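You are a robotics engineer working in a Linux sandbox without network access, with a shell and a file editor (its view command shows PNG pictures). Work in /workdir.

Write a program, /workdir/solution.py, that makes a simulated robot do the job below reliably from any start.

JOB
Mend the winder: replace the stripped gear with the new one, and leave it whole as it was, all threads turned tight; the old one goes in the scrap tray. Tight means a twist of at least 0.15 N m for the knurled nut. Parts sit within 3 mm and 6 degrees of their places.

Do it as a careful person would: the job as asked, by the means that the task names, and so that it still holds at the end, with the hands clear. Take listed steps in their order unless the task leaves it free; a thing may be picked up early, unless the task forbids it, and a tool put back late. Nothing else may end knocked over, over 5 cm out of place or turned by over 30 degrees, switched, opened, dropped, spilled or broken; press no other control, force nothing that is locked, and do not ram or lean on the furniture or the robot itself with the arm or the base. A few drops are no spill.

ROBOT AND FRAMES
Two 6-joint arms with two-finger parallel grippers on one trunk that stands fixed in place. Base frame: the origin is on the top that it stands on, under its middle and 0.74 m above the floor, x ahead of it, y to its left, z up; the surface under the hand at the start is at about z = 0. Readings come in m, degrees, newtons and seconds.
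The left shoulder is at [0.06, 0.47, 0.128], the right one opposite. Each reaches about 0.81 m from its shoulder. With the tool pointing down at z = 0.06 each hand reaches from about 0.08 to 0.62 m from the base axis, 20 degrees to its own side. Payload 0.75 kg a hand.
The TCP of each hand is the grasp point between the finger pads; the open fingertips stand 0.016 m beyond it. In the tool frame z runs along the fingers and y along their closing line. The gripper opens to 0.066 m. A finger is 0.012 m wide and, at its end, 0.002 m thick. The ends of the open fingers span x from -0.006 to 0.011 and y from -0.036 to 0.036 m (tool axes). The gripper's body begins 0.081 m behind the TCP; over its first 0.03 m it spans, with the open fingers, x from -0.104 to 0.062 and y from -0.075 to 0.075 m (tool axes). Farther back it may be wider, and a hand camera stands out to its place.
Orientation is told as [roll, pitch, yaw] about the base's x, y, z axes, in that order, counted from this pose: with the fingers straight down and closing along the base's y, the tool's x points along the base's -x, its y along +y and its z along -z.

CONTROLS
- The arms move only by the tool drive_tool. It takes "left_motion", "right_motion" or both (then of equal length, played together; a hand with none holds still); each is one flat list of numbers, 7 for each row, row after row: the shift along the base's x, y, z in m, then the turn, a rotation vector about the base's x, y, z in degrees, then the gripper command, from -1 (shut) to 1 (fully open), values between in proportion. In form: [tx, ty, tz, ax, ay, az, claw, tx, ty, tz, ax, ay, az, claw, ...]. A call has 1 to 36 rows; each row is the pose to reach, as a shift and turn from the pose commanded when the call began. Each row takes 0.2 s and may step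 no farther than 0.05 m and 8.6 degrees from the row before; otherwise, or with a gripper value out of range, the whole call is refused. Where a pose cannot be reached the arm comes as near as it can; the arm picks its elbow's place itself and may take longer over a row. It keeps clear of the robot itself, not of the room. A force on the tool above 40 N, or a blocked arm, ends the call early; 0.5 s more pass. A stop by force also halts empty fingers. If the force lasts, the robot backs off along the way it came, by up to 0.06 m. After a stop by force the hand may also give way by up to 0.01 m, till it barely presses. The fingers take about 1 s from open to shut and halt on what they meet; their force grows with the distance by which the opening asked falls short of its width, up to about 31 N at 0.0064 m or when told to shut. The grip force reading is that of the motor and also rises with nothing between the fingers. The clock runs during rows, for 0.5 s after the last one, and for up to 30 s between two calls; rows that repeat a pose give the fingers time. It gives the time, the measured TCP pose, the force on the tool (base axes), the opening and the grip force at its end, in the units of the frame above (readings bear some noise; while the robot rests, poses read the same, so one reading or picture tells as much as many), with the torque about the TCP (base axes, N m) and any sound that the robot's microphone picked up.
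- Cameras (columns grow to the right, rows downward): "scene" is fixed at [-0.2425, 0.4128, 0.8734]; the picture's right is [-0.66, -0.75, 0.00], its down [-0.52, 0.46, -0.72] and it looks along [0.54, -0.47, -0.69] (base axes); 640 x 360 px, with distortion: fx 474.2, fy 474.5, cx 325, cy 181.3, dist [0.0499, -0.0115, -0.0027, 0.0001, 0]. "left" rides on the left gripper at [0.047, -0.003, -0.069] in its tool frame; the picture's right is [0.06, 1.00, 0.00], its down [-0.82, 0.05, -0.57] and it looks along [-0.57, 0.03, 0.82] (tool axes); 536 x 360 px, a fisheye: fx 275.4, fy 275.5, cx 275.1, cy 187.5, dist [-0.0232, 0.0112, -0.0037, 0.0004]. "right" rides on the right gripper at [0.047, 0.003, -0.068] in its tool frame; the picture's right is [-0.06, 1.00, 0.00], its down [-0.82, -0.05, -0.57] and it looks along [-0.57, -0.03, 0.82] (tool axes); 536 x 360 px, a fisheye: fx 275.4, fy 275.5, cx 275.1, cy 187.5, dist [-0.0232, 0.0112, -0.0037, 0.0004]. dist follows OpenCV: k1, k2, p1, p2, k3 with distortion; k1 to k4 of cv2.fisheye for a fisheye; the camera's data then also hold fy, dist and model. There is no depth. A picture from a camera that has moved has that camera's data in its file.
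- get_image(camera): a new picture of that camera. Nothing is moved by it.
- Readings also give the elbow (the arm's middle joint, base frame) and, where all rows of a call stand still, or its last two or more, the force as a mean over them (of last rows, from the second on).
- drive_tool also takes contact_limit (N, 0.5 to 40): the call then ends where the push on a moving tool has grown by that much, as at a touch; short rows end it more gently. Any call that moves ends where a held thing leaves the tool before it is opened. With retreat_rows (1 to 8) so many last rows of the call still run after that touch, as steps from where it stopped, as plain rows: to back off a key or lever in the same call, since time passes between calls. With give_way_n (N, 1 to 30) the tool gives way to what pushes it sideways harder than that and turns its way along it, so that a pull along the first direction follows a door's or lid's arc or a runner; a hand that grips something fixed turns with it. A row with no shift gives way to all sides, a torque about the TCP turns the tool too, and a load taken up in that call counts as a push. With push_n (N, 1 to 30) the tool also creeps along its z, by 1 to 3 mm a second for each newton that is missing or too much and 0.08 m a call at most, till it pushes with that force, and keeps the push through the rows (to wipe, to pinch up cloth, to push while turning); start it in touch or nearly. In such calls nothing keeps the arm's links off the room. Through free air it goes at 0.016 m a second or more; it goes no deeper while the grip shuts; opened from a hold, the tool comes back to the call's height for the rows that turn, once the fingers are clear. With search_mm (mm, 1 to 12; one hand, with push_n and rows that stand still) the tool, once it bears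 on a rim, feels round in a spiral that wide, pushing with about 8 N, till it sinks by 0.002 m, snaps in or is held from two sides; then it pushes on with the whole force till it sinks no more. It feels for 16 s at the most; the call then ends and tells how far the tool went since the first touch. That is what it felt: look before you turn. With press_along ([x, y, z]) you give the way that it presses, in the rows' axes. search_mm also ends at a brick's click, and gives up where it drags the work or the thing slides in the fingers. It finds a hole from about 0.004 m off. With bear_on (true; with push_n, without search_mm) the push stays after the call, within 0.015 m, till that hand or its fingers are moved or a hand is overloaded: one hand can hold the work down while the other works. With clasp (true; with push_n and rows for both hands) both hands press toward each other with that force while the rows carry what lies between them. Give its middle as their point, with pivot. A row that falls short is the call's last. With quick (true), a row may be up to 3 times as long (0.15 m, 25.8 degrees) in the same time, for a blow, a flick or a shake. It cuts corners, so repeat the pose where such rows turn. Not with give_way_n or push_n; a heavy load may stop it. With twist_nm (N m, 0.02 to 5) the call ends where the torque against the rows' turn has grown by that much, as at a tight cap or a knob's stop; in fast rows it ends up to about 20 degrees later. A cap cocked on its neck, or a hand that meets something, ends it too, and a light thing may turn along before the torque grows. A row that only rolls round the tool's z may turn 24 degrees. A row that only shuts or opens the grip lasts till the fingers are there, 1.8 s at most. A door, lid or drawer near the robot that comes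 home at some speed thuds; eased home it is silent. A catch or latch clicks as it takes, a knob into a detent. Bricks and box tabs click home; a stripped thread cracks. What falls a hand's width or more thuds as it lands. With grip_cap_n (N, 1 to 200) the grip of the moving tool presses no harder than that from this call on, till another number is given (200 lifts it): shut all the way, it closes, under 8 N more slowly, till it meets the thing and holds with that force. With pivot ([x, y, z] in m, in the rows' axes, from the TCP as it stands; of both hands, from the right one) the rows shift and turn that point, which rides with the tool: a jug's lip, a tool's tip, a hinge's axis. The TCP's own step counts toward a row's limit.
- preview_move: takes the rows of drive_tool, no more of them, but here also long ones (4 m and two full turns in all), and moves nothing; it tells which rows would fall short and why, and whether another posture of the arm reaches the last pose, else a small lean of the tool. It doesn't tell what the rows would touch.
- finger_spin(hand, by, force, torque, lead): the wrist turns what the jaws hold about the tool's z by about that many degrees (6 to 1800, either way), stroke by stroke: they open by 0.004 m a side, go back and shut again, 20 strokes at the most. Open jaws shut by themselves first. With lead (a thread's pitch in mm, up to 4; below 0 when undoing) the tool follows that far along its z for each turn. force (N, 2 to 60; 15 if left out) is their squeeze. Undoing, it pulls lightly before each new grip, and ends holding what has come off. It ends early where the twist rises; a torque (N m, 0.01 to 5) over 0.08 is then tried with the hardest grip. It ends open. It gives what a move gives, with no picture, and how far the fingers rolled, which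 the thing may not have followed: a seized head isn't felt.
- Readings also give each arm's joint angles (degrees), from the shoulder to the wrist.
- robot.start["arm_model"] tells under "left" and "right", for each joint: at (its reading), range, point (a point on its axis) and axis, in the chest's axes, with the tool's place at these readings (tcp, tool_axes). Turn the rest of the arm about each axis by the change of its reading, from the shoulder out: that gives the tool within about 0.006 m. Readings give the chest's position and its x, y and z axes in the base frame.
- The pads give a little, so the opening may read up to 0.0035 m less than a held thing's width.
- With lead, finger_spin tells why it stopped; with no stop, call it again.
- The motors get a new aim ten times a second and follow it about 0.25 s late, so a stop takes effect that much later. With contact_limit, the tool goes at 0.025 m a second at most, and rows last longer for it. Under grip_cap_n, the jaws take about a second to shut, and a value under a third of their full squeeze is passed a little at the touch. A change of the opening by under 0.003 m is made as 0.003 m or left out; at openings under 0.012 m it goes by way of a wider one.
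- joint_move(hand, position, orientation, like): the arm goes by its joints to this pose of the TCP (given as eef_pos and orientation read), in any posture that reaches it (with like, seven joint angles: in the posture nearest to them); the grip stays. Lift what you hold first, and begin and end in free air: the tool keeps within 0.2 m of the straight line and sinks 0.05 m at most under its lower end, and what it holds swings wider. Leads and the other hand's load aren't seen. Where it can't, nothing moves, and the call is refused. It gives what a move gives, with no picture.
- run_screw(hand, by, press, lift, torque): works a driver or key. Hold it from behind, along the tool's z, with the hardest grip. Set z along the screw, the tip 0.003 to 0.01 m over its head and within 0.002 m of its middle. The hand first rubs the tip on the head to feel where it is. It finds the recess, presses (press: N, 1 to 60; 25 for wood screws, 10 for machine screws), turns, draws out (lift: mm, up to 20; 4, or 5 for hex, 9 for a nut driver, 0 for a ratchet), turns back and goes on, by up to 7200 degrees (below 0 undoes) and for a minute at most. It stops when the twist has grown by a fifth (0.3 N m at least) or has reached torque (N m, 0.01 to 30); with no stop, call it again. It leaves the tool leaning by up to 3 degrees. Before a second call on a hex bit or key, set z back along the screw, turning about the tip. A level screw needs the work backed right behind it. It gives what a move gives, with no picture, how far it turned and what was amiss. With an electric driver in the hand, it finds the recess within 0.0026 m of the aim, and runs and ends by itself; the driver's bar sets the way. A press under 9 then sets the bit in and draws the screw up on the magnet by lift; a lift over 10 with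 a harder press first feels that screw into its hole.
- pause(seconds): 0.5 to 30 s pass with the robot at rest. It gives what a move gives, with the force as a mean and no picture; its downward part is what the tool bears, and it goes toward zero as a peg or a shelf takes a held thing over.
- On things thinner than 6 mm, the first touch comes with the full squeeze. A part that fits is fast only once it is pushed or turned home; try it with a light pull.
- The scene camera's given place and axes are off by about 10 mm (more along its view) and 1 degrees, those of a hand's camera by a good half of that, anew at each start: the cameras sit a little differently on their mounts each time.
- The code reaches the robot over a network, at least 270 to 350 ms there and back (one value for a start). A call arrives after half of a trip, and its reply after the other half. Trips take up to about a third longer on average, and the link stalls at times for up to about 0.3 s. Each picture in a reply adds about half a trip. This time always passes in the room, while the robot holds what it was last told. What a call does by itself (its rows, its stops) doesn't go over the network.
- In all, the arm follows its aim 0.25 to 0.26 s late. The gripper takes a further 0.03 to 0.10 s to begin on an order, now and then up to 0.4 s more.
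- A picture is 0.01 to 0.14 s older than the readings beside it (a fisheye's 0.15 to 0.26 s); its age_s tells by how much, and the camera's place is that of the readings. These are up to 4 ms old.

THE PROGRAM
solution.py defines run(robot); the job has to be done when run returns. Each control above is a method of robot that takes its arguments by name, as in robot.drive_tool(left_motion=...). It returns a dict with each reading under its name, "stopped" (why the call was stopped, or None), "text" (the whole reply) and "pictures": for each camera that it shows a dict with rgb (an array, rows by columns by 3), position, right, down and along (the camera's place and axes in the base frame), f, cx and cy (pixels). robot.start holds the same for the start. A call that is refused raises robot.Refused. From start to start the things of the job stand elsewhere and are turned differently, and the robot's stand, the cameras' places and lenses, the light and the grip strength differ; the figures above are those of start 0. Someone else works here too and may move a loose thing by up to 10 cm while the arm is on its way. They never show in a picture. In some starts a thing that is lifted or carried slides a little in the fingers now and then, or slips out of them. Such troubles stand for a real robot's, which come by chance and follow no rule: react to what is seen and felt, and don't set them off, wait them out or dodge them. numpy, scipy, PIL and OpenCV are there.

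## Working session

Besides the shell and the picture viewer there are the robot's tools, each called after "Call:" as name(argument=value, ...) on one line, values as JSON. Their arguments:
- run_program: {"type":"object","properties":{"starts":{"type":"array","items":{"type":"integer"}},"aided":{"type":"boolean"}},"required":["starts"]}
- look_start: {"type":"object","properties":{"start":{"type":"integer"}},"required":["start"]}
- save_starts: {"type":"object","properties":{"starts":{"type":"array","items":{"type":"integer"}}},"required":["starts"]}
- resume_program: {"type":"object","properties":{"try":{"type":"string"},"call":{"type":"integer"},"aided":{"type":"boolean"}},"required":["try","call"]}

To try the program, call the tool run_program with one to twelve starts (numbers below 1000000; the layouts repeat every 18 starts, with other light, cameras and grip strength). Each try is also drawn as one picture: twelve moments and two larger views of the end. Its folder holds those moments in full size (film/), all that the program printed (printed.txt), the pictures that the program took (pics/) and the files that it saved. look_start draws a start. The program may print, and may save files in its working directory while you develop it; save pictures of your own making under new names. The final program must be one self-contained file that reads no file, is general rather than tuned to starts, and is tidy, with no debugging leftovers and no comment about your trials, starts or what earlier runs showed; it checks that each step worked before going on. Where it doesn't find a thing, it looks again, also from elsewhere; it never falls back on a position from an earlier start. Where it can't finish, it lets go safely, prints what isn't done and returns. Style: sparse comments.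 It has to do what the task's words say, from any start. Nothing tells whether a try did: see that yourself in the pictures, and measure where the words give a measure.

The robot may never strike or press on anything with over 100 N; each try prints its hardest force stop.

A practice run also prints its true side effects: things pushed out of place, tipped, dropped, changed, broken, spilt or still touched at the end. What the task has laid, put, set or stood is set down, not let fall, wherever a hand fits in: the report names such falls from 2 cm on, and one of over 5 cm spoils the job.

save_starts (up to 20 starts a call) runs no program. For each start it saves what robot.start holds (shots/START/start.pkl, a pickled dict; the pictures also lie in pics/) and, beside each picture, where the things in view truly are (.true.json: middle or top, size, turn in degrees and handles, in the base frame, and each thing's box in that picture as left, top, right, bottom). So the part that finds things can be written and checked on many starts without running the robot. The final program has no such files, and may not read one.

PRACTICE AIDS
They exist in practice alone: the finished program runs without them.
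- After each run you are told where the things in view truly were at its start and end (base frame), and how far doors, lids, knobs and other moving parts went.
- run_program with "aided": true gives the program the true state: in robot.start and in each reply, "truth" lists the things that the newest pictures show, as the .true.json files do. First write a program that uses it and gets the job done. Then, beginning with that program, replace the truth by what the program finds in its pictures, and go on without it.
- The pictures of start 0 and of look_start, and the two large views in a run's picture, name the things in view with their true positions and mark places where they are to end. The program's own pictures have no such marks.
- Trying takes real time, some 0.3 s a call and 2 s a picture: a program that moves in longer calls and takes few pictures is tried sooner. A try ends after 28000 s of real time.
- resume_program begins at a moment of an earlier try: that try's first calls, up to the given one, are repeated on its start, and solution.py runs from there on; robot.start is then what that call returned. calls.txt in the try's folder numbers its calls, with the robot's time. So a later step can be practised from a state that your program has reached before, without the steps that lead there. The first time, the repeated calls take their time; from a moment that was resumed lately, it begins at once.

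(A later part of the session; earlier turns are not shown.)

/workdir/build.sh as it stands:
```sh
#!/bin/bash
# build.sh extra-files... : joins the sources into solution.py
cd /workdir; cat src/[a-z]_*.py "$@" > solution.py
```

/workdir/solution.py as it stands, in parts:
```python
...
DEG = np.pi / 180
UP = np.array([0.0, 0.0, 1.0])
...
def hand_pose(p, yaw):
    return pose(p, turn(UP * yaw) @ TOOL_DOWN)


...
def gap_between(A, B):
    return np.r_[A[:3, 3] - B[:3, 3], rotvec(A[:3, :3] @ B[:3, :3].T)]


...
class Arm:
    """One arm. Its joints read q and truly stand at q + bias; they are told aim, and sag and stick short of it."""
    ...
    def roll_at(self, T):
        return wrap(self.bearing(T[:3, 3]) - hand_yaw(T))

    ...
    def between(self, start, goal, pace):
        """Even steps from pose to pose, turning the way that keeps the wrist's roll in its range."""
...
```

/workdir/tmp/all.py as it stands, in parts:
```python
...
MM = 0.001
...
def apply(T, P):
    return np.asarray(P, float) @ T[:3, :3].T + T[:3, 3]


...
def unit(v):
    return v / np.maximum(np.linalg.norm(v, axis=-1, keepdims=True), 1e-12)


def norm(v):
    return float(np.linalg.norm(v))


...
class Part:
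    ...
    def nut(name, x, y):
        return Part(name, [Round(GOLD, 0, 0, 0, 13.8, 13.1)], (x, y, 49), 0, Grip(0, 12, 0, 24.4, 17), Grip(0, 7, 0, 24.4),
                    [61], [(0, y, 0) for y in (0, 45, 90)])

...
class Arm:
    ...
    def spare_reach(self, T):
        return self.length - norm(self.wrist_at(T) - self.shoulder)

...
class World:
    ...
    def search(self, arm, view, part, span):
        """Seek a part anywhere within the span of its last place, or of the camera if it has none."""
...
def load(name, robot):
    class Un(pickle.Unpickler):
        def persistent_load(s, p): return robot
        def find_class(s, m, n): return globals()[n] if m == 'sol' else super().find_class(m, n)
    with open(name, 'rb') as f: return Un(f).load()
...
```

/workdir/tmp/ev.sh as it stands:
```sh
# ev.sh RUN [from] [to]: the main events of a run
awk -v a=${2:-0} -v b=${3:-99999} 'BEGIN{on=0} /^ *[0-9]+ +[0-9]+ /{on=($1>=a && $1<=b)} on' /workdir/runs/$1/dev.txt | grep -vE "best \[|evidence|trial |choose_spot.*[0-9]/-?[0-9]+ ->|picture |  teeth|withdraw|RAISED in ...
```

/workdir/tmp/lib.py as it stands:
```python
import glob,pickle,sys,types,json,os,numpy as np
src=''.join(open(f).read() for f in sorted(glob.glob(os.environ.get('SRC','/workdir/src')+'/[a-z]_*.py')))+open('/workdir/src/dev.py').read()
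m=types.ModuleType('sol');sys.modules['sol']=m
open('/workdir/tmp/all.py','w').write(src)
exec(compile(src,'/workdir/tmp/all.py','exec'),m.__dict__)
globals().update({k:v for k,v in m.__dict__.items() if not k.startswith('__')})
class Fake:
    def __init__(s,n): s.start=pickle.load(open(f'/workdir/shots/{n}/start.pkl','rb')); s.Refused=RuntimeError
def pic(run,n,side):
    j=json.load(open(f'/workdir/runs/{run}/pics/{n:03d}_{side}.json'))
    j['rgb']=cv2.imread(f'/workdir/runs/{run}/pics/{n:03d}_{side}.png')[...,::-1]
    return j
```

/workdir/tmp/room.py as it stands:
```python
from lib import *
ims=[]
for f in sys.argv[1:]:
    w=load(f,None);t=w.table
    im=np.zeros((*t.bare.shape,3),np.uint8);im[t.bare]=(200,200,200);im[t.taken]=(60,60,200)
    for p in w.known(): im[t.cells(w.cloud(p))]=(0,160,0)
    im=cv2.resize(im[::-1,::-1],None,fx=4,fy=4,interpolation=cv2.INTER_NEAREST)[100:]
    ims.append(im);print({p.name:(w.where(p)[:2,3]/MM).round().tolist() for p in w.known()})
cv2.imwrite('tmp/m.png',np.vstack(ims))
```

```bash
cd /workdir; export PYTHONPATH=$PYTHONPATH:tmp; cat tmp/turns.py; grep -n "RAISED\|=====\|!!" runs/020_start97/dev.txt | cut -c1-260 | head -70
```

```text
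import re,sys,os
for run in sorted(r for r in os.listdir('/workdir/runs') if r[:3] in sys.argv[1:]):
    txt=open(f'/workdir/runs/{run}/dev.txt').read()
    for k,nm in((9,'crank nut'),(10,'cone nut')):
        m=re.search(rf'===== {k} (.*?)(===== |$)',txt,re.S)
        if not m or 'tighten' not in m[1]: continue
        t=m[1];i=t.rfind('put_on ',0,t.rfind('  tighten'));j=t.find('tighten',t.find(' put_on ') if 0 else 0)
        first=[x.start() for x in re.finditer(r'^ *\d+ +\d+ +tighten',t,re.M)][0]
        pre=re.findall(nm+r': true \[(.*?)\] yaw (-?\d+)',t[:first])[-1]
        ev=re.findall(nm+r': true \[(.*?)\] yaw (-?\d+)|rolled: (\S+?)\'',t[first:])
        y=int(pre[1]);out=[];tot=0;exp=0;n=0
        for p,yy,r in ev:
            if r: exp=float(r);out.append('S%.0f'%exp);continue
            d=(y-int(yy)-(exp or 200)+200)%360+(exp or 200)-200
            if not exp and d>352: d-=360
            if abs(d)>3 or exp: out.append('%d'%d)
            tot+=d;y=int(yy);exp=0
        print(run[:3],run[9:],nm[:5],'z',pre[0].split()[-1],'total %d'%tot,' '.join(out))
1:   0     0  ===== 0 look over the table
56:  12    30  ===== 1 take off the cone
74:  21    52    !! drive_tool {} ['heard: pop'] 
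90:  30    66  ===== 2 take off the crank
106:  38    79    !! drive_tool {} ['heard: pop'] 
122:  46    93  ===== 3 take off the cone nut
193:  86   200  ===== 4 take off the crank nut
267: 129   315  ===== 5 take off the cover
297: 145   345  ===== 6 lay the old gear in the scrap tray
339: 163   375  ===== 7 fit the new gear
402: 196   429  ===== 8 fit the cover
449: 224   471  ===== 9 fit the crank nut
503: 264   553      !! drive_tool {'twist_nm': 0.15} ['stopped in row 7 (right hand): the held thing left the tool; the commanded pose is now the measured one'] stopped in row 7 (right hand): the held thing left the tool; the commanded pose is now the measured
507: 266   556          RAISED in align the work has shifted
508: 266   556        RAISED in set_round the work has shifted
509: 266   556      RAISED in tighten the work has shifted
510: 266   556    RAISED in put_on the work has shifted
530: 277   634      !! finger_spin {'hand': 'right', 'by': 720, 'force': 20, 'torque': 0.24, 'lead': 1} ['fingers rolled: 554.0', 'strokes: 7', 'stopped: the arm has no room for the strokes'] the arm has no room for the strokes
553: 288   713      !! finger_spin {'hand': 'right', 'by': 720, 'force': 20, 'torque': 0.22, 'lead': 1} ['fingers rolled: 720.0', 'strokes: 8'] 
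582: 301   742        RAISED in align the work has shifted
583: 301   742      RAISED in set_round the work has shifted
584: 301   742    RAISED in tighten the work has shifted
607: 317   791      !! finger_spin {'hand': 'right', 'by': 720, 'force': 20, 'torque': 0.21, 'lead': 1} ['fingers rolled: 68.0', 'strokes: 2', 'stopped: the twist at the wrist rose to the torque asked for'] the twist at the wrist rose to the torque asked for
613: 320   794  ===== 10 fit the cone nut
682: 366   934        !! finger_spin {'hand': 'right', 'by': 720, 'force': 20, 'torque': 0.24, 'lead': 1} ['fingers rolled: 351.0', 'strokes: 5', 'stopped: the twist at the wrist rose to the torque asked for'] the twist at the wrist rose to the torque asked fo
688: 369   937  ===== 11 fit the crank
716: 388   970      !! drive_tool {} ['heard: snap'] 
722: 392   974  ===== 12 fit the cone
750: 411  1005      !! drive_tool {} ['heard: snap'] 
756: 415  1010  ===== 13 clear the hands
```

```bash
cd /workdir; export PYTHONPATH=$PYTHONPATH:tmp; sh tmp/ev.sh 020_start97 224 320 190
```

```text
 224 471 look cover winder 0.94 cover 0.90
 cover: true [-13.9 -0.2 55. ] yaw 0 tilt 0 | err [-1. 0.1 -0.3] yaw -0.1 tilt 0.4
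 224 471 ===== 9 fit the crank nut
 224 471 take crank nut [424. -1.4 49. ]/-111
 224 471 choose_grip crank nut [424. -1.4 49. ]/-111 -> [right,,[0. 0. 20.]/-168,True] lean 0
 226 476 travel right [473. -99.7 48.2]/12 0.0414 hand [472.3 -101.5 51.2]/12 lean 0.2 j7 32 Fz -0.7 gap 41.3
 227 476 look crank nut winder 0.66 crank nut 0.93 (6)
 crank nut: true [-33.6 112.6 7. ] yaw -16 tilt 0 | err [-0.7 1.9 0.6] yaw -52.7 tilt 0.2
 229 480 look crank nut winder 0.51 crank nut 0.90 (6)
 crank nut: true [-33.6 112.6 7. ] yaw -16 tilt 0 | err [0.7 2.1 0.7] yaw -52.8 tilt 0.2
 230 483 align [473.8 -98.5 20.8]/12 -> 0.003051 miss [0.5 0.3 -1.1]
 231 484 jaws 0 hand [472.6 -98.9 21.5]/12 lean 0.3 j7 32 Fz 0.4 gap 24.2
 232 484 look crank nut winder 0.52 crank nut 0.88 / winder 0.52 crank nut 0.88 (6)
 crank nut: true [-34.6 112.2 7. ] yaw -16 tilt 0 | err [1.5 2.4 2.6] yaw -53.0 tilt 0.9
 234 487 look crank nut winder 0.65 crank nut 0.86 (6)
 crank nut: true [-34.6 112.2 22. ] yaw -16 tilt 0 | err [2.5 1.9 3.6] yaw -52.9 tilt 0.9
 234 487 put_on right crank nut
 235 491 travel right [423.7 -0.6 95.7]/51 hand [419.9 -3. 95.5]/51 lean 3.1 j7 3 Fz 0.0 gap 24.2
 236 491 look crank nut winder 0.91 crank nut 0.93
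 crank nut: true [-104.5 29. 77. ] yaw 24 tilt 3 | err [-0.8 -1.2 0.1] yaw -53.2 tilt 2.9
 238 494 look crank nut winder 1.00 crank nut 0.91
 crank nut: true [-107.3 33.2 69. ] yaw 23 tilt 3 | err [-0.6 -0.8 0.3] yaw -52.9 tilt 3.6
 239 496 align [422.8 -2.3 85.3]/51 0.001 True -> 0.00192 miss [0.3 -0.6 -1.2]
 240 498 lower right [422.8 -2.2 76.8]/51 0.07879 -> True hand [422.5 -2.4 75.9]/51 lean 2.5 j7 3 Fz 1.3 gap 24.2
 246 508 lower right [422.8 -2.2 74.8]/51 0.0698 6 6 -> False hand [422.8 -2.1 75.3]/51 lean 3.4 j7 3 Fz 13.3 gap 24.2
 248 509 look crank nut winder 1.00 crank nut 0.95
 crank nut: true [-105.4 34. 62. ] yaw 25 tilt 0 | err [-0.6 -1.1 -0.1] yaw -55.0 tilt 0.8
 248 509 tighten right crank nut
 250 513 look crank nut winder 0.84 crank nut 0.82
 crank nut: true [-105.4 34. 62. ] yaw 26 tilt 0 | err [-0. -0.8 0. ] yaw -26.0 tilt 0.0
 251 515 align [422.4 -2.2 75.2]/-146 -> 0.002875 miss [-0.9 0.6 -1.7]
 251 515 set_round right crank nut -> 0.00611 out 7
 254 525 look crank nut winder 0.82 crank nut 0.80
 crank nut: true [-104.5 34.4 61. ] yaw 78 tilt 0 | err [-0.8 -1.2 0.6] yaw -78.0 tilt 0.0
 255 527 align [422.2 -2.4 74.9]/-146 -> 0.001705 miss [-1.2 -0.3 -0.5]
 255 527 set_round right crank nut -> 0.00565 out 6
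 258 536 look crank nut winder 0.85 crank nut 0.77
 crank nut: true [-104.5 34.4 60. ] yaw 112 tilt 0 | err [-0.8 -1.2 1. ] yaw -112.0 tilt 0.0
 259 539 align [422.4 -2.2 74.6]/-146 -> 0.002748 miss [-1.4 -0.8 -5.4]
 260 540 align [422.4 -2.2 74.6]/-146 -> 0.003159 miss [-0.2 0.4 -1.7]
 260 540 set_round right crank nut -> 0.005128 out 5
 263 550 look crank nut winder 0.86 crank nut 0.78
 crank nut: true [-104.5 34.4 59. ] yaw 148 tilt 0 | err [-0.8 -1.2 1.7] yaw -148.0 tilt 0.0
 263 550 align [422.6 -2. 74.3]/-146 -> 0.0007533 miss [-0.6 -0.1 -1. ]
 263 550 set_round right crank nut -> 0.004772 out 4
 264 553 !! drive_tool {'twist_nm': 0.15} ['stopped in row 7 (right hand): the held thing left the tool; the commanded pose is now the measured one'] stopped in row 7 (right hand): the held 
 266 556 look crank nut winder 0.89 crank nut 0.89
 crank nut: true [-105. 33.1 59. ] yaw 173 tilt 0 | err [-0.3 0.3 2.3] yaw -173.0 tilt 0.0
 266 556 RAISED in align the work has shifted
 266 556 RAISED in set_round the work has shifted
 266 556 RAISED in tighten the work has shifted
 266 556 free_hands 
 268 559 jaws 0.0413 hand [438.3 -5.8 75.4]/-147 lean 5.5 j7 -160 Fz 1.0 gap 41.3
 269 561 choose_spot left crank nut [0. 0. 20.]/-102 -> [0.1563,[395. 125. 0.]/-60] tilt 0
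 269 561 choose_spot right crank nut [0. 0. 20.]/2 -> [0.2366,[260. -25. 0.]/-30] tilt 0
 269 561 choose_grip crank nut None -> [right,,[0. 0. 20.]/2,False] lean 0
 271 573 travel right [421.6 -2.9 102.5]/-108 0.0414 hand [419.8 -5. 101.4]/-108 lean 3.3 j7 162 Fz -0.6 gap 41.0
 272 573 look crank nut winder 0.92 crank nut 0.94
 crank nut: true [-105. 33.1 59. ] yaw 174 tilt 0 | err [-0. 0.1 1.1] yaw -174.0 tilt 0.0
 274 576 look crank nut winder 0.94 crank nut 0.89
 crank nut: true [-105. 33.1 59. ] yaw 174 tilt 0 | err [-0.1 0.1 0.7] yaw -174.0 tilt 0.0
 274 576 align [421.7 -2.2 72.8]/-108 -> 0.001075 miss [0.8 -0. -1.5]
 274 576 tighten right crank nut
 276 581 look crank nut winder 0.84 crank nut 0.79
 crank nut: true [-105. 33.1 59. ] yaw 174 tilt 0 | err [-0.2 0. 1.1] yaw -174.0 tilt 0.0
 276 581 align [421.7 -1.7 73.9]/-146 -> 0.0007668 miss [-0.2 0.5 -1. ]
 276 581 set_round right crank nut -> 0.004222 out 1
 277 634 !! finger_spin {'hand': 'right', 'by': 720, 'force': 20, 'torque': 0.24, 'lead': 1} ['fingers rolled: 554.0', 'strokes: 7', 'stopped: the arm has no room for the strokes'] the arm h
 277 634 spin 0.24 -> False hand [422.9 2.1 68.4]/-102 lean 3.9 j7 157 Fz -0.5 gap 24.6
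 279 637 jaws 0.0414 hand [421.7 0.3 98.9]/-103 lean 4.3 j7 158 Fz -0.4 gap 41.3
 280 637 look crank nut winder 0.96 crank nut 0.89
 crank nut: true [-105. 33.1 58. ] yaw -23 tilt 0 | err [-0.4 -0.2 0.5] yaw 23.0 tilt 0.0
 280 637 choose_spot left crank nut [0. 0. 20.]/-102 -> [0.1554,[395. 125. 0.]/-60] tilt 0
 280 637 choose_spot right crank nut [0. 0. 20.]/18 -> [0.2261,[260. -25. 0.]/-60] tilt 0
 280 637 choose_grip crank nut None -> [right,,[0. 0. 20.]/18,False] lean 0
 281 640 travel right [420.6 -1.7 99.7]/-93 0.0414 hand [418. -4.5 88.6]/-93 lean 2.5 j7 148 Fz 0.9 gap 41.3
 282 640 look crank nut winder 0.95 crank nut 0.83
 crank nut: true [-105. 33.1 58. ] yaw -23 tilt 0 | err [-0.1 -0.1 0.2] yaw 23.0 tilt 0.0
 284 643 look crank nut winder 0.96 crank nut 0.85
 crank nut: true [-105. 33.1 58. ] yaw -23 tilt 0 | err [-0.1 -0.2 -0. ] yaw 23.0 tilt 0.0
 285 645 align [421.4 -2.3 71.1]/-93 -> 0.003058 miss [0.5 0.5 2.2]
 285 645 tighten right crank nut
 287 649 look crank nut winder 0.87 crank nut 0.75
 crank nut: true [-105. 33.1 58. ] yaw -23 tilt 0 | err [-0.2 -0.1 0. ] yaw 23.0 tilt 0.0
 287 649 align [421.4 -1.5 72.5]/-146 -> 0.0008104 miss [-0.2 0.8 -0.1]
 287 649 set_round right crank nut -> 0.002132 out 1
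 288 713 !! finger_spin {'hand': 'right', 'by': 720, 'force': 20, 'torque': 0.22, 'lead': 1} ['fingers rolled: 720.0', 'strokes: 8'] 
 288 713 spin 0.22 -> False hand [420.5 -1.2 67.6]/-80 lean 2.7 j7 135 Fz -2.0 gap 39.0
 290 716 jaws 0.0414 hand [421.2 0.1 96.9]/-80 lean 3.9 j7 135 Fz -0.3 gap 41.7
 291 716 look crank nut winder 0.98 crank nut 0.93
 crank nut: true [-105.4 34. 56. ] yaw -6 tilt 0 | err [-0.1 -1.1 0.8] yaw 6.0 tilt 0.0
 291 716 choose_spot left crank nut [0. 0. 20.]/-102 -> [0.1562,[395. 125. 0.]/-60] tilt 0
 291 716 choose_spot right crank nut [0. 0. 20.]/33 -> [0.2255,[260. -25. 0.]/-60] tilt 0
 291 716 choose_grip crank nut None -> [left,,[0. 0. 20.]/-102,False] lean 0
 293 724 travel right [300. -446.3 280. ]/0 0.066 hand [298.8 -444.6 288.1]/-0 lean 0.4 j7 8 Fz -1.8 gap 65.9
 295 732 travel left [421.3 -1.3 98.1]/147 0.0414 hand [419.5 2.5 96.4]/147 lean 3.9 j7 159 Fz -1.2 gap 41.0
 296 732 look crank nut winder 0.95 crank nut 0.92
 crank nut: true [-105.4 34. 56. ] yaw -6 tilt 0 | err [0.3 -1. 0.7] yaw 6.0 tilt 0.0
 298 736 look crank nut winder 0.92 crank nut 0.94
 crank nut: true [-105.4 34. 56. ] yaw -6 tilt 0 | err [0.6 -0.9 1.7] yaw 6.0 tilt 0.0
 299 738 align [423.3 -4.2 70.8]/146 -> 0.002655 miss [-1.3 0.1 -3.7]
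 299 738 tighten left crank nut
 301 742 look crank nut winder 0.14 crank nut 0.05 cover 0.00 (6)
 crank nut: true [-105.2 31.5 56. ] yaw -6 tilt 0 | err [-0.8 1.5 1.7] yaw 6.0 tilt 0.0
 301 742 look winder 0.97
 winder: abs err [2.8 4.9] yaw 0.8 true [353. -101.] -115
 301 742 -> True abs err [2.8 4.9] yaw 0.8 true [353. -101.] -115
 301 742 look crank nut winder 0.98 crank nut 0.98
 crank nut: true [-105.2 31.5 56. ] yaw -6 tilt 0 | err [-0.2 1.3 -0.1] yaw 6.0 tilt 0.0
 301 742 RAISED in align the work has shifted
 301 742 RAISED in set_round the work has shifted
 301 742 RAISED in tighten the work has shifted
 301 742 free_hands 
 303 746 jaws 0.041 hand [441.7 20.3 60.9]/109 lean 2.7 j7 -159 Fz 3.2 gap 41.0
 304 748 choose_spot right crank nut [0. 0. 20.]/35 -> [0.2329,[260. -25. 0.]/-60] tilt 0
 304 748 choose_grip crank nut None -> [right,,[0. 0. 20.]/35,False] lean 0
 306 754 travel left [300. 446.7 280. ]/0 0.066 hand [300. 446.4 280. ]/-0 lean 0.1 j7 -6 Fz -0.8 gap 65.9
 307 759 travel right [428. -13.4 97. ]/-79 0.0414 hand [426. -16.2 88.9]/-79 lean 0.8 j7 131 Fz -0.4 gap 41.0
 308 759 look crank nut winder 0.98 crank nut 0.93
 crank nut: true [-105.2 31.5 56. ] yaw -6 tilt 0 | err [0.1 1.5 0.1] yaw 6.0 tilt 0.0
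 310 762 look crank nut winder 0.94 crank nut 0.82
 crank nut: true [-105.2 31.5 56. ] yaw -6 tilt 0 | err [0.1 1.6 -0.1] yaw 6.0 tilt 0.0
 311 764 align [428.1 -14.3 69. ]/-79 -> 0.002785 miss [1. -0.4 -1.3]
 311 764 tighten right crank nut
 313 768 look crank nut winder 0.86 crank nut 0.85
 crank nut: true [-105.2 31.5 56. ] yaw -6 tilt 0 | err [-0.4 1.5 0.1] yaw 6.0 tilt 0.0
 314 770 align [427.9 -13.7 71.1]/-148 -> 0.003789 miss [-1.6 0.5 -3.6]
 315 772 align [427.9 -13.7 71.1]/-148 -> 0.002475 miss [-0.6 0.8 -7.5]
 316 774 align [427.9 -13.7 71.1]/-148 -> 0.003889 miss [-1.2 0.4 -0.2]
 316 774 set_round right crank nut -> 0.0001821 out 1
 317 791 !! finger_spin {'hand': 'right', 'by': 720, 'force': 20, 'torque': 0.21, 'lead': 1} ['fingers rolled: 68.0', 'strokes: 2', 'stopped: the twist at the wrist rose to the torque asked 
 317 791 spin 0.21 -> True hand [441.1 -19.8 72.2]/159 lean 3.5 j7 -108 Fz 0.6 gap 39.4
 319 794 jaws 0.0414 hand [440.4 -19.9 101.6]/159 lean 3.4 j7 -108 Fz 0.2 gap 42.1
 320 794 look crank nut winder 0.80 crank nut 0.90
 crank nut: true [-105.6 32.4 56. ] yaw -8 tilt 0 | err [0.5 1. -0.3] yaw 8.0 tilt 0.0
 320 794 ===== 10 fit the cone nut
 320 794 take cone nut [292.6 -155.1 49. ]/-114
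 320 794 choose_grip cone nut [292.6 -155.1 49. ]/-114 -> [right,,[0. 0. 20.]/-118,True] lean 0
```

```bash
cd /workdir; export PYTHONPATH=$PYTHONPATH:tmp; cat tmp/calls.py; python tmp/calls.py 020_start97 297 303 | cut -c1-250; python tmp/calls.py 020_start97 263 268 | cut -c1-250
```

```text
from lib import *
run,a,b=sys.argv[1],int(sys.argv[2]),int(sys.argv[3])
for n,name,k,r in load(f'runs/{run}/log.pkl',None):
    if a<=n<=b and name!='get_image':
        s=k.get('hand') or ('left' if 'left_motion' in k else 'right')
        m=np.array(k.get(s+'_motion',[0]*7)).reshape(-1,7)
        print(n,name,len(m),'last',m[-1,:3]/MM,m[-1,3:6],'maxz %.1f'%(m[:,2].max()/MM),'| pos',np.array(r[s+'_eef_pos'])/MM,'q',np.array(r[s+'_joint angles'])[JOINTS],'F',np.array(r[s+'_wrist_force']),'gap %.1f'%(r[s+'_finger_gap']/MM),str(r.get('stopped') or '')[:50],r.get('heard') or '')
297 drive_tool 7 last [  1.   -6.5 -29.2] [ 0.5  0.3 -1.6] maxz -15.5 | pos [418.5  -5.7  73.6] q [  52.2   56.7   27.7    2.3   91.7 -160.3] F [ 1.1 -1.1  0.1] gap 41.0  
299 drive_tool 4 last [-1.   0.5 -0.2] [-0.1  0.4 -0.1] maxz 7.0 | pos [417.4  -5.8  75.3] q [  52.3   56.6   27.5    2.5   92.  -160.5] F [-2.4  3.2  0.1] gap 41.0  
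300 drive_tool 16 last [ 0. -0. -0.] [ -6.5  33.7 318.7] maxz -0.0 | pos [435.5  16.3  64.5] q [ 49.9  56.2  30.3   1.4  91.4 159.3] F [3.7 6.1 4.5] gap 40.6  
302 drive_tool 2 last [19.5 21.9 -7.4] [ 2.  -0.2  1.8] maxz -7.4 | pos [436.5  16.8  63.1] q [ 49.8  55.9  31.1   1.5  90.7 159.5] F [ 4.  -3.   4.4] gap 41.0  
303 drive_tool 1 last [ 0. -0.  0.] [0. 0. 0.] maxz 0.0 | pos [436.5  16.8  63.1] q [ 49.8  55.9  31.2   1.5  90.7 159.5] F [ 3.7 -3.8  2.1] gap 41.0  
264 drive_tool 17 last [ 0.  0. -0.] [  11.5   12.2 -319.6] maxz -0.0 | pos [436.4 -21.3  79.2] q [ 50.3  55.9  28.1  -1.   94.5 -64.7] F [-1.3 -3.8 -1.1] gap 0.0 stopped in row 7 (right hand): the held thing left 
265 drive_tool 7 last [ 0.  0. -0.] [-5.  -3.6 95.1] maxz -0.0 | pos [438.3 -17.8  77.9] q [  50.4   55.5   29.    -1.    92.6 -159.5] F [6.5 8.8 4. ] gap 41.3  
267 drive_tool 2 last [ 2.   3.6 -1.1] [ 0.9 -0.8 -0.4] maxz -1.1 | pos [438.6 -16.6  74.9] q [  50.4   55.3   30.    -0.9   91.5 -159.6] F [3.4 3.5 1.3] gap 41.3  
268 drive_tool 1 last [0. 0. 0.] [0. 0. 0.] maxz 0.0 | pos [438.6 -16.6  74.8] q [  50.4   55.3   30.1   -0.9   91.4 -159.6] F [3.7 3.  0.7] gap 41.3  
```

```bash
cd /workdir; for r in $(ls runs | grep -E "^0(1[5-9]|20)_"); do n=${r#*start}; l=$((n%18)); echo "$l $r $(grep -c Setback runs/$r/printed.txt) $(tail -1 runs/$r/printed.txt | cut -c1-60)"; done | sort -n | awk '$1==7 || $1==3 || $3>0' | cut -c1-120; grep -h Setback runs/01[89]_*/printed.txt runs/020*/printed.txt | sed -E 's/row [0-9]+/row N/' | cut -c1-90 | sort | uniq -c | sort -rn
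```

```text
0 016_start18 5 The winder is mended.
1 016_start19 2 The winder is mended.
1 017_start37 1 Stopped: the winder is nowhere to be seen. Not done: take of
1 018_start55 1 Stopped: the winder is nowhere to be seen. Not done: fit the
2 016_start20 1 The winder is mended.
2 020_start74 5 The winder is mended.
3 015_start3 0 The winder is mended.
3 016_start21 1 The winder is mended.
3 017_start39 0 The winder is mended.
3 019_start57 0 Stopped: there is no room to lay the cover. Not done: take o
3 020_start75 1 The winder is mended.
3 020_start93 0 The winder is mended.
4 016_start22 8 The winder is mended.
4 017_start40 1 The winder is mended.
4 020_start76 1 The winder is mended.
5 016_start23 1 The winder is mended.
5 017_start41 1 The winder is mended.
6 016_start24 1 The winder is mended.
6 017_start42 1 Stopped: the winder is nowhere to be seen. Not done: fit the
7 015_start7 0 The winder is mended.
7 017_start43 6 The winder is mended.
7 018_start61 14 Stopped: the step kept going wrong. Not done: fit the crank;
7 019_start79 12 Stopped: the step kept going wrong. Not done: take off the c
7 020_start97 2 The winder is mended.
8 016_start26 1 The winder is mended.
8 018_start44 2 The winder is mended.
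9 016_start27 12 Stopped: the step kept going wrong. Not done: move the new g
9 017_start45 1 Stopped: the winder is nowhere to be seen. Not done: take of
9 018_start63 1 The winder is mended.
10 018_start82 2 The winder is mended.
11 016_start29 1 Stopped: the new gear is nowhere to be seen. Not done: move 
11 018_start47 1 The winder is mended.
11 019_start65 1 The winder is mended.
12 016_start30 1 The winder is mended.
12 017_start48 1 The winder is mended.
13 016_start31 1 The winder is mended.
13 018_start49 1 The winder is mended.
14 018_start50 3 The winder is mended.
15 017_start51 3 The winder is mended.
16 018_start52 3 The winder is mended.
17 017_start53 12 Stopped: the step kept going wrong. Not done: fit the cone n
17 018_start71 4 The winder is mended.
     10 Setback: the right hand was held up on its way.
      5 Setback: the right hand fell short.
      5 Setback: the crank nut is not where it should be.
      5 Setback: the cover does not go on.
      3 Setback: the work has shifted.
      3 Setback: the fingers missed the cover.
      3 Setback: the cone nut is not where it should be.
      2 Setback: the crank is not where it should be.
      2 Setback: stopped in row N (right hand): the held thing left the tool; the commanded pose i
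      2 Setback: stopped in row N (left hand): the held thing left the tool; the commanded pose is
      2 Setback: stopped in row N (left hand): the force on the tool passed its limit at 56 N (the
      2 Setback: stopped in row N (left hand): the force on the tool passed its limit at 53 N (the
      1 Setback: the winder is not where it should be.
      1 Setback: the old gear is not where it should be.
      1 Setback: the left hand was held up on its way.
      1 Setback: the cone is not where it should be.
      1 Setback: stopped in row N (left hand): the force on the tool passed its limit at 59 N (the
      1 Setback: stopped in row N (left hand): the force on the tool passed its limit at 55 N (the
      1 Setback: stopped in row N (left hand): the force on the tool passed its limit at 54 N (the
      1 Setback: stopped in row N (left hand): the force on the tool passed its limit at 52 N (the
      1 Setback: stopped in row N (left hand): the force on the tool passed its limit at 46 N (the
      1 Setback: stopped in row N (left hand): the force on the tool passed its limit at 43 N (the
```

```bash
cd /workdir; export PYTHONPATH=$PYTHONPATH:tmp; cat tmp/lib.py | head -30; cat > tmp/walk.py <<'E'
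from lib import *
rows=[]
for run in sorted(r for r in os.listdir('/workdir/runs') if r[:3] in sys.argv[1:]):
    log=load(f'runs/{run}/log.pkl',None);last={}
    for n,name,k,r in log:
        if name=='get_image':continue
        s=k.get('hand') or ('left' if 'left_motion' in k else 'right')
        p=np.array(r[s+'_eef_pos'])
        if name=='drive_tool' and s in last:
            m=np.array(k[s+'_motion']).reshape(-1,7)
            if np.abs(m[:,:3]).max()<0.0025 and np.abs(m[:,5]).max()>250:
                sh=np.array([.06,.47*(1 if s=='left' else -1)]);u=unit(last[s][:2]-sh);d=(p-last[s])/MM
                kind='twist' if 'twist_nm' in k else 'undo' if m[:,6].min()<-.9 else 'back'
                rows.append((kind,norm(last[s][:2]-sh)/MM,d[:2]@u,d[1]*u[0]-d[0]*u[1],d[2],run,n))
        last[s]=p
for kind in('undo','twist','back'):
    for lo,hi in((0,400),(400,480),(480,520),(520,560),(560,700)):
        a=np.array([r[2:5] for r in rows if r[0]==kind and lo<=r[1]<hi])
        if len(a):print(kind,lo,len(a),'rms',np.sqrt((a**2).mean(0)),'max',np.abs(a).max(0))
for r in rows:
    if np.hypot(r[2],r[3])>7:print(r[0],np.array(r[1:5]),r[5],r[6])
E
python tmp/walk.py 017 018 019 020
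```

```text
import glob,pickle,sys,types,json,os,numpy as np
src=''.join(open(f).read() for f in sorted(glob.glob(os.environ.get('SRC','/workdir/src')+'/[a-z]_*.py')))+open('/workdir/src/dev.py').read()
m=types.ModuleType('sol');sys.modules['sol']=m
open('/workdir/tmp/all.py','w').write(src)
exec(compile(src,'/workdir/tmp/all.py','exec'),m.__dict__)
globals().update({k:v for k,v in m.__dict__.items() if not k.startswith('__')})
class Fake:
    def __init__(s,n): s.start=pickle.load(open(f'/workdir/shots/{n}/start.pkl','rb')); s.Refused=RuntimeError
def pic(run,n,side):
    j=json.load(open(f'/workdir/runs/{run}/pics/{n:03d}_{side}.json'))
    j['rgb']=cv2.imread(f'/workdir/runs/{run}/pics/{n:03d}_{side}.png')[...,::-1]
    return j
undo 0 328 rms [0.9 0.6 0.7] max [2.9 1.8 1.9]
undo 400 147 rms [1.  0.8 0.7] max [2.7 2.7 2. ]
undo 480 95 rms [0.8 0.8 0.9] max [2.6 2.5 2.2]
undo 520 150 rms [1.  0.7 1.4] max [3.  2.7 3.8]
undo 560 32 rms [1.1 1.1 3.6] max [2.1 2.7 6.6]
twist 0 222 rms [0.5 0.8 0.6] max [1.9 2.8 1.3]
twist 400 90 rms [0.7 1.  0.6] max [2.3 3.8 1. ]
twist 480 66 rms [0.8 0.9 0.7] max [1.8 2.4 1.3]
twist 520 102 rms [0.9 1.2 0.7] max [4.2 3.5 2.2]
twist 560 16 rms [1.2 4.  1.7] max [ 3.2 14.8  4. ]
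back 0 224 rms [0.7 0.8 0.5] max [2.  2.8 1.3]
back 400 92 rms [0.9 0.8 0.6] max [2.7 2.4 1.4]
back 480 66 rms [1.1 0.6 1.1] max [2.9 1.8 2.9]
back 520 106 rms [1.3 0.8 1.8] max [4.2 2.9 5.6]
back 560 21 rms [1.8 6.1 4.8] max [ 6.8 27.7 10.8]
twist [584.9   0.5 -14.8   4. ] 020_start97 264
back [595.1  -6.8  27.7 -10.8] 020_start97 300
```

```bash
cd /workdir; cat > tmp/probe.py <<'E'

import pickle
def run(robot):
    out = []
    for side in ('right', 'left'):
        arm = Arm(robot, side); s = 1 if side == 'left' else -1
        for ang in (-50, -25, 0, 25, 50, 75):
            for z in (0.02, 0.06):
                for rel in range(-180, 180, 30):
                    a = s * ang * DEG; u = np.array([np.cos(a), np.sin(a), 0]); yaw = a + rel * DEG
                    first = hand_pose(u * 0.19 + UP * 0.2, yaw)
                    if abs(arm.roll_at(first)) > 160 * DEG or z > 0.05 and ang not in (-25, 25): continue
                    way = arm.between(arm.command, first, 0.2)
                    way = [way[k] for k in np.linspace(0, len(way) - 1, 5).astype(int)[1:]]
                    rs = np.arange(0.19, 0.045, -0.005)
                    way += [hand_pose(u * r + UP * z, yaw) for r in rs]
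                    rows = [float(v) for T in way for d in [gap_between(T, arm.command)] for v in (*d[:3], *d[3:] / DEG, 0.25)]
                    try: r = robot.preview_move(**{side + '_motion': rows}); t = r['text']
                    except robot.Refused as e: t = 'REFUSED ' + str(e)
                    out.append((side, ang, z, rel, t))
    pickle.dump(out, open('probe.pkl', 'wb')); print(len(out), out[5][-1][:500])
E
./build.sh tmp/probe.py; python -m py_compile solution.py; echo ok
```

```text
ok
```

Call:
run_program(starts=[74], aided=true)

```text
start 74: the program ran to its end; ended at 53 s after 172 calls; force stops 0; side effects: none; picture: runs/021_start74/film.png
truly, at the start (base frame, m): yarn winder middle [0.25, -0.076, 0.058], turned -61.0 degrees; crank gear middle [0.223, -0.028, 0.048], turned -61.0 degrees; new gear middle [0.269, 0.159, 0.017], turned -89.0 degrees; gear cover middle [0.243, -0.063, 0.055], turned -61.0 degrees; knurled nut middle [0.228, 0.031, 0.056], turned -61.0 degrees; knurled nut middle [0.259, -0.16, 0.056], turned -61.0 degrees; winder crank middle [0.213, -0.009, 0.089], turned -61.0 degrees; winding cone middle [0.27, -0.112, 0.103], turned -61.0 degrees; scrap tray inside top [0.277, -0.337, 0.004], turned -102.0 degrees; scrap tray middle [0.277, -0.337, 0.018], turned -102.0 degrees; yellow plug lead middle [0.354, -0.567, 0.002]; yellow plug middle [0.494, -0.553, 0.006], turned -130.0 degrees; yellow plug middle [0.494, -0.581, 0.006], turned 109.0 degrees; white plug lead middle [0.354, -0.615, 0.002]; yellow plug middle [0.222, -0.553, 0.006], turned -130.0 degrees; white plug middle [0.494, -0.601, 0.006], turned 129.0 degrees
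truly, at the end (base frame, m): yarn winder middle [0.25, -0.076, 0.058], turned -61.0 degrees; crank gear middle [0.223, -0.028, 0.048], turned -61.0 degrees; new gear middle [0.269, 0.159, 0.017], turned -89.0 degrees; gear cover middle [0.243, -0.063, 0.055], turned -61.0 degrees; knurled nut middle [0.228, 0.031, 0.056], turned -61.0 degrees; knurled nut middle [0.259, -0.16, 0.056], turned -61.0 degrees; winder crank middle [0.213, -0.009, 0.089], turned -61.0 degrees; winding cone middle [0.27, -0.112, 0.103], turned -61.0 degrees; scrap tray inside top [0.277, -0.337, 0.004], turned -102.0 degrees; scrap tray middle [0.277, -0.337, 0.018], turned -102.0 degrees; yellow plug lead middle [0.354, -0.567, 0.002]; yellow plug middle [0.494, -0.553, 0.006], turned -130.0 degrees; yellow plug middle [0.494, -0.581, 0.006], turned 109.0 degrees; white plug lead middle [0.354, -0.615, 0.002]; yellow plug middle [0.222, -0.553, 0.006], turned -130.0 degrees; white plug middle [0.494, -0.601, 0.006], turned 129.0 degrees
172 right hand would fall short: row 4, 5, 6, 7, 8, 9, 26, 27, 28, 29, 30, 31, 32, 33, 34 (row 4: the arm is stretched; short by 0.104 m and 8.0 degrees; no clear posture reaches the last pose from here)
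```

```bash
cd /workdir; cat > tmp/probe_show.py <<'E'
import pickle,re,numpy as np
out=pickle.load(open('/workdir/runs/021_start74/probe.pkl','rb'))
rs=np.arange(0.19,0.045,-0.005);tab={}
for side,ang,z,rel,t in out:
    m=re.search(r'fall short: row ([\d, ]+)',t)
    rows=[int(x) for x in m[1].replace(' ','').split(',') if x] if m else []
    ok=[r for k,r in enumerate(rs) if k+5 not in rows]
    tab.setdefault((side,ang,z),{})[rel]=min(ok)*1000 if ok else -1
print('rel:',' '*14,' '.join('%4d'%r for r in range(-180,180,30)))
for k,v in tab.items():print('%-5s %4d %.2f    '%k,' '.join('%4.0f'%v[r] if r in v else '   .' for r in range(-180,180,30)))
E
python tmp/probe_show.py
```

```text
rel:                -180 -150 -120  -90  -60  -30    0   30   60   90  120  150
right  -50 0.02       -1    .  110  105  105   80   90   80  105  105  110   -1
right  -25 0.02       -1   -1    .  105  105   80   85   80  110  105  110   85
right  -25 0.06       -1   -1    .   90   90   75   65   75   90   90   90   85
right    0 0.02      120   -1    .    .  105   80   85   80  110  105  110   80
right   25 0.02      125   -1   -1    .  110   85   85   80  105  105  110   85
right   25 0.06      110   -1   -1    .   90   75   65   75   90   90   90   65
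right   50 0.02      125  100   -1   -1    .   80   90   80  110  105  110   85
right   75 0.02      130  110  110   -1   -1    .    .   85  110  105  110   85
left   -50 0.02       -1   -1  110  105  110   80   90   80  110  110  110    .
left   -25 0.02       -1   85  110  110  110   80   85   80  110  105    .   -1
left   -25 0.06       -1   85   90   90   90   75   65   75   90   90    .   -1
left     0 0.02      120   80  110  105  110   80   85   80  105    .    .   -1
left    25 0.02      125   80  110  105  105   80   85   80  105    .   -1   -1
left    25 0.06      110   65   90   90   90   75   70   75   90    .   -1   -1
left    50 0.02      125   80  110  105  105   80   90   80    .   -1   -1   95
left    75 0.02      130   80  110  105  105   80    .    .   -1   -1  110  110
```

View /workdir/runs/020_start74/film.png

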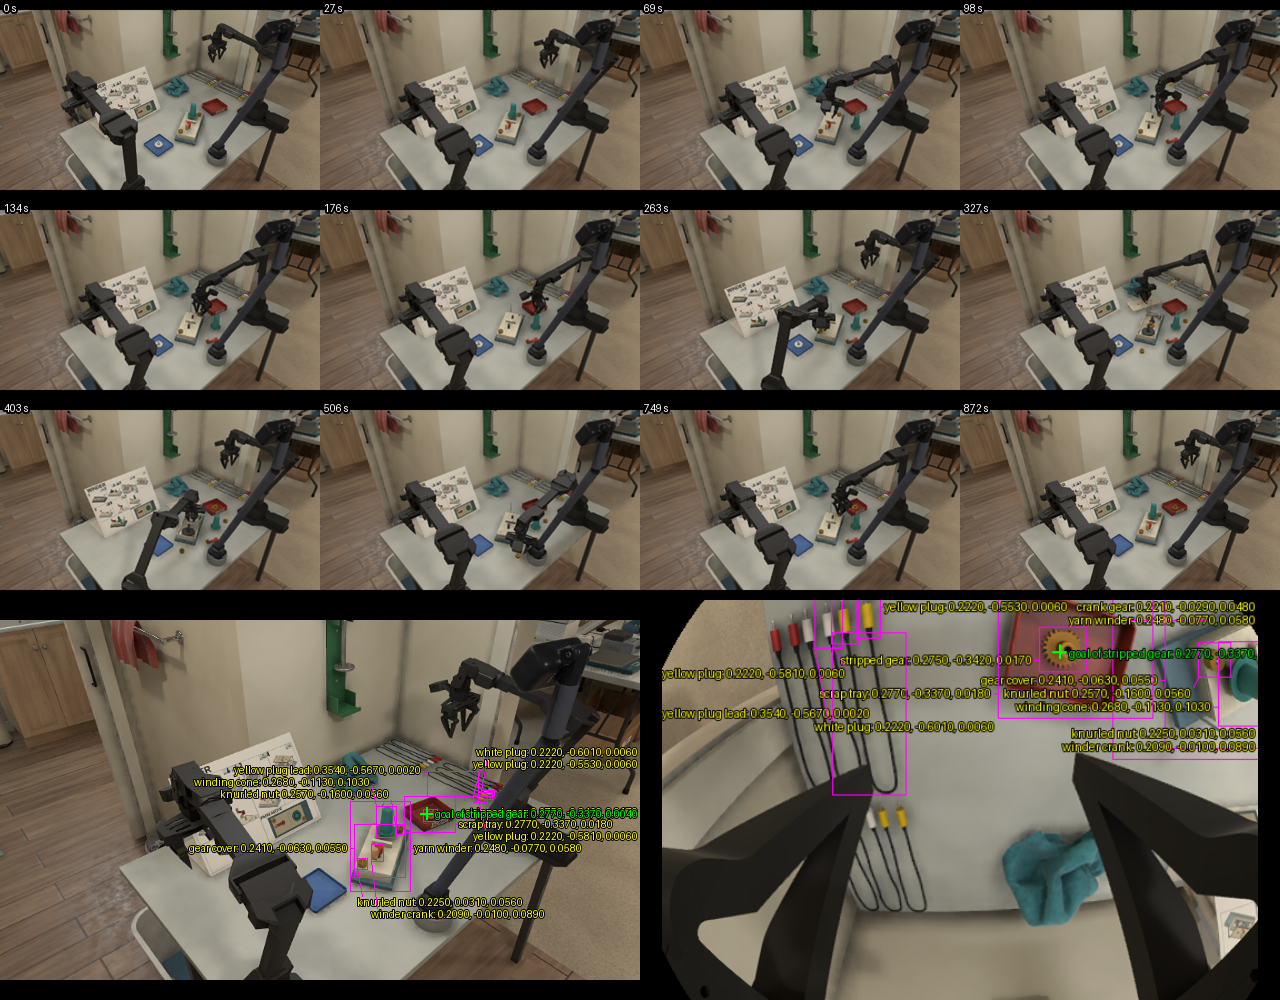

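```bash
cd /workdir; export PYTHONPATH=$PYTHONPATH:tmp; cat > tmp/t.py <<'E'
from lib import *
seen={}
for run in sorted(r for r in os.listdir('runs') if r[:3] in('018','019','020')):
    n=int(run.split('start')[1]);f=f'runs/{run}/step01.pkl'
    if not os.path.exists(f):continue
    w=load(f,None)
    s=[max(a.spare_reach(hand_pose(apply(w.winder.T@nut.home,UP*22*MM),0)) for a in w.arms) for nut in w.nuts]
    seen.setdefault(n%18,[]).append('%d:%.0f'%(n,min(s)/MM))
for k in sorted(seen):print(k,seen[k])
print(w.right.length,w.right.wrist)
E
python tmp/t.py; python tmp/room.py runs/020_start97/step01.pkl runs/020_start97/step03.pkl runs/019_start79/step03.pkl runs/018_start61/step03.pkl
```

```text
0 ['54:106', '72:108']
1 ['55:148', '73:145']
2 ['56:116', '74:116']
3 ['57:59', '75:53', '93:55']
4 ['58:59', '76:63']
5 ['59:80', '77:80']
6 ['60:54', '78:53']
7 ['61:-1', '79:-3', '97:-5']
8 ['44:133', '62:132', '80:132']
9 ['63:170', '81:176']
10 ['82:99']
11 ['47:78', '65:84', '83:82']
13 ['49:120', '67:125']
14 ['50:40', '68:40']
15 ['69:67']
16 ['52:100', '70:103']
17 ['71:97']
0.6058749953164166 0.1997264879779344
{'winder': [360.0, -84.0], 'cone': [345.0, -122.0], 'crank': [379.0, -33.0], 'cone nut': [302.0, -144.0], 'crank nut': [428.0, 4.0], 'cover': [365.0, -70.0], 'old gear': [359.0, -87.0], 'new gear': [284.0, 187.0], 'scrap tray': [285.0, -341.0], 'spares tray': [283.0, 186.0]}
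{'winder': [354.0, -90.0], 'cone': [456.0, -220.0], 'crank': [200.0, -201.0], 'cone nut': [294.0, -149.0], 'crank nut': [425.0, -5.0], 'cover': [360.0, -76.0], 'old gear': [353.0, -93.0], 'new gear': [284.0, 187.0], 'scrap tray': [285.0, -341.0], 'spares tray': [283.0, 186.0]}
{'winder': [354.0, -86.0], 'cone': [455.0, -219.0], 'crank': [184.0, -220.0], 'cone nut': [295.0, -146.0], 'crank nut': [424.0, -0.0], 'cover': [360.0, -72.0], 'old gear': [353.0, -89.0], 'new gear': [283.0, 189.0], 'scrap tray': [288.0, -340.0], 'spares tray': [282.0, 188.0]}
{'winder': [353.0, -85.0], 'cone': [183.0, -205.0], 'crank': [444.0, -219.0], 'cone nut': [294.0, -145.0], 'crank nut': [423.0, 1.0], 'cover': [359.0, -72.0], 'old gear': [352.0, -88.0], 'new gear': [284.0, 192.0], 'scrap tray': [290.0, -341.0], 'spares tray': [282.0, 191.0]}
```

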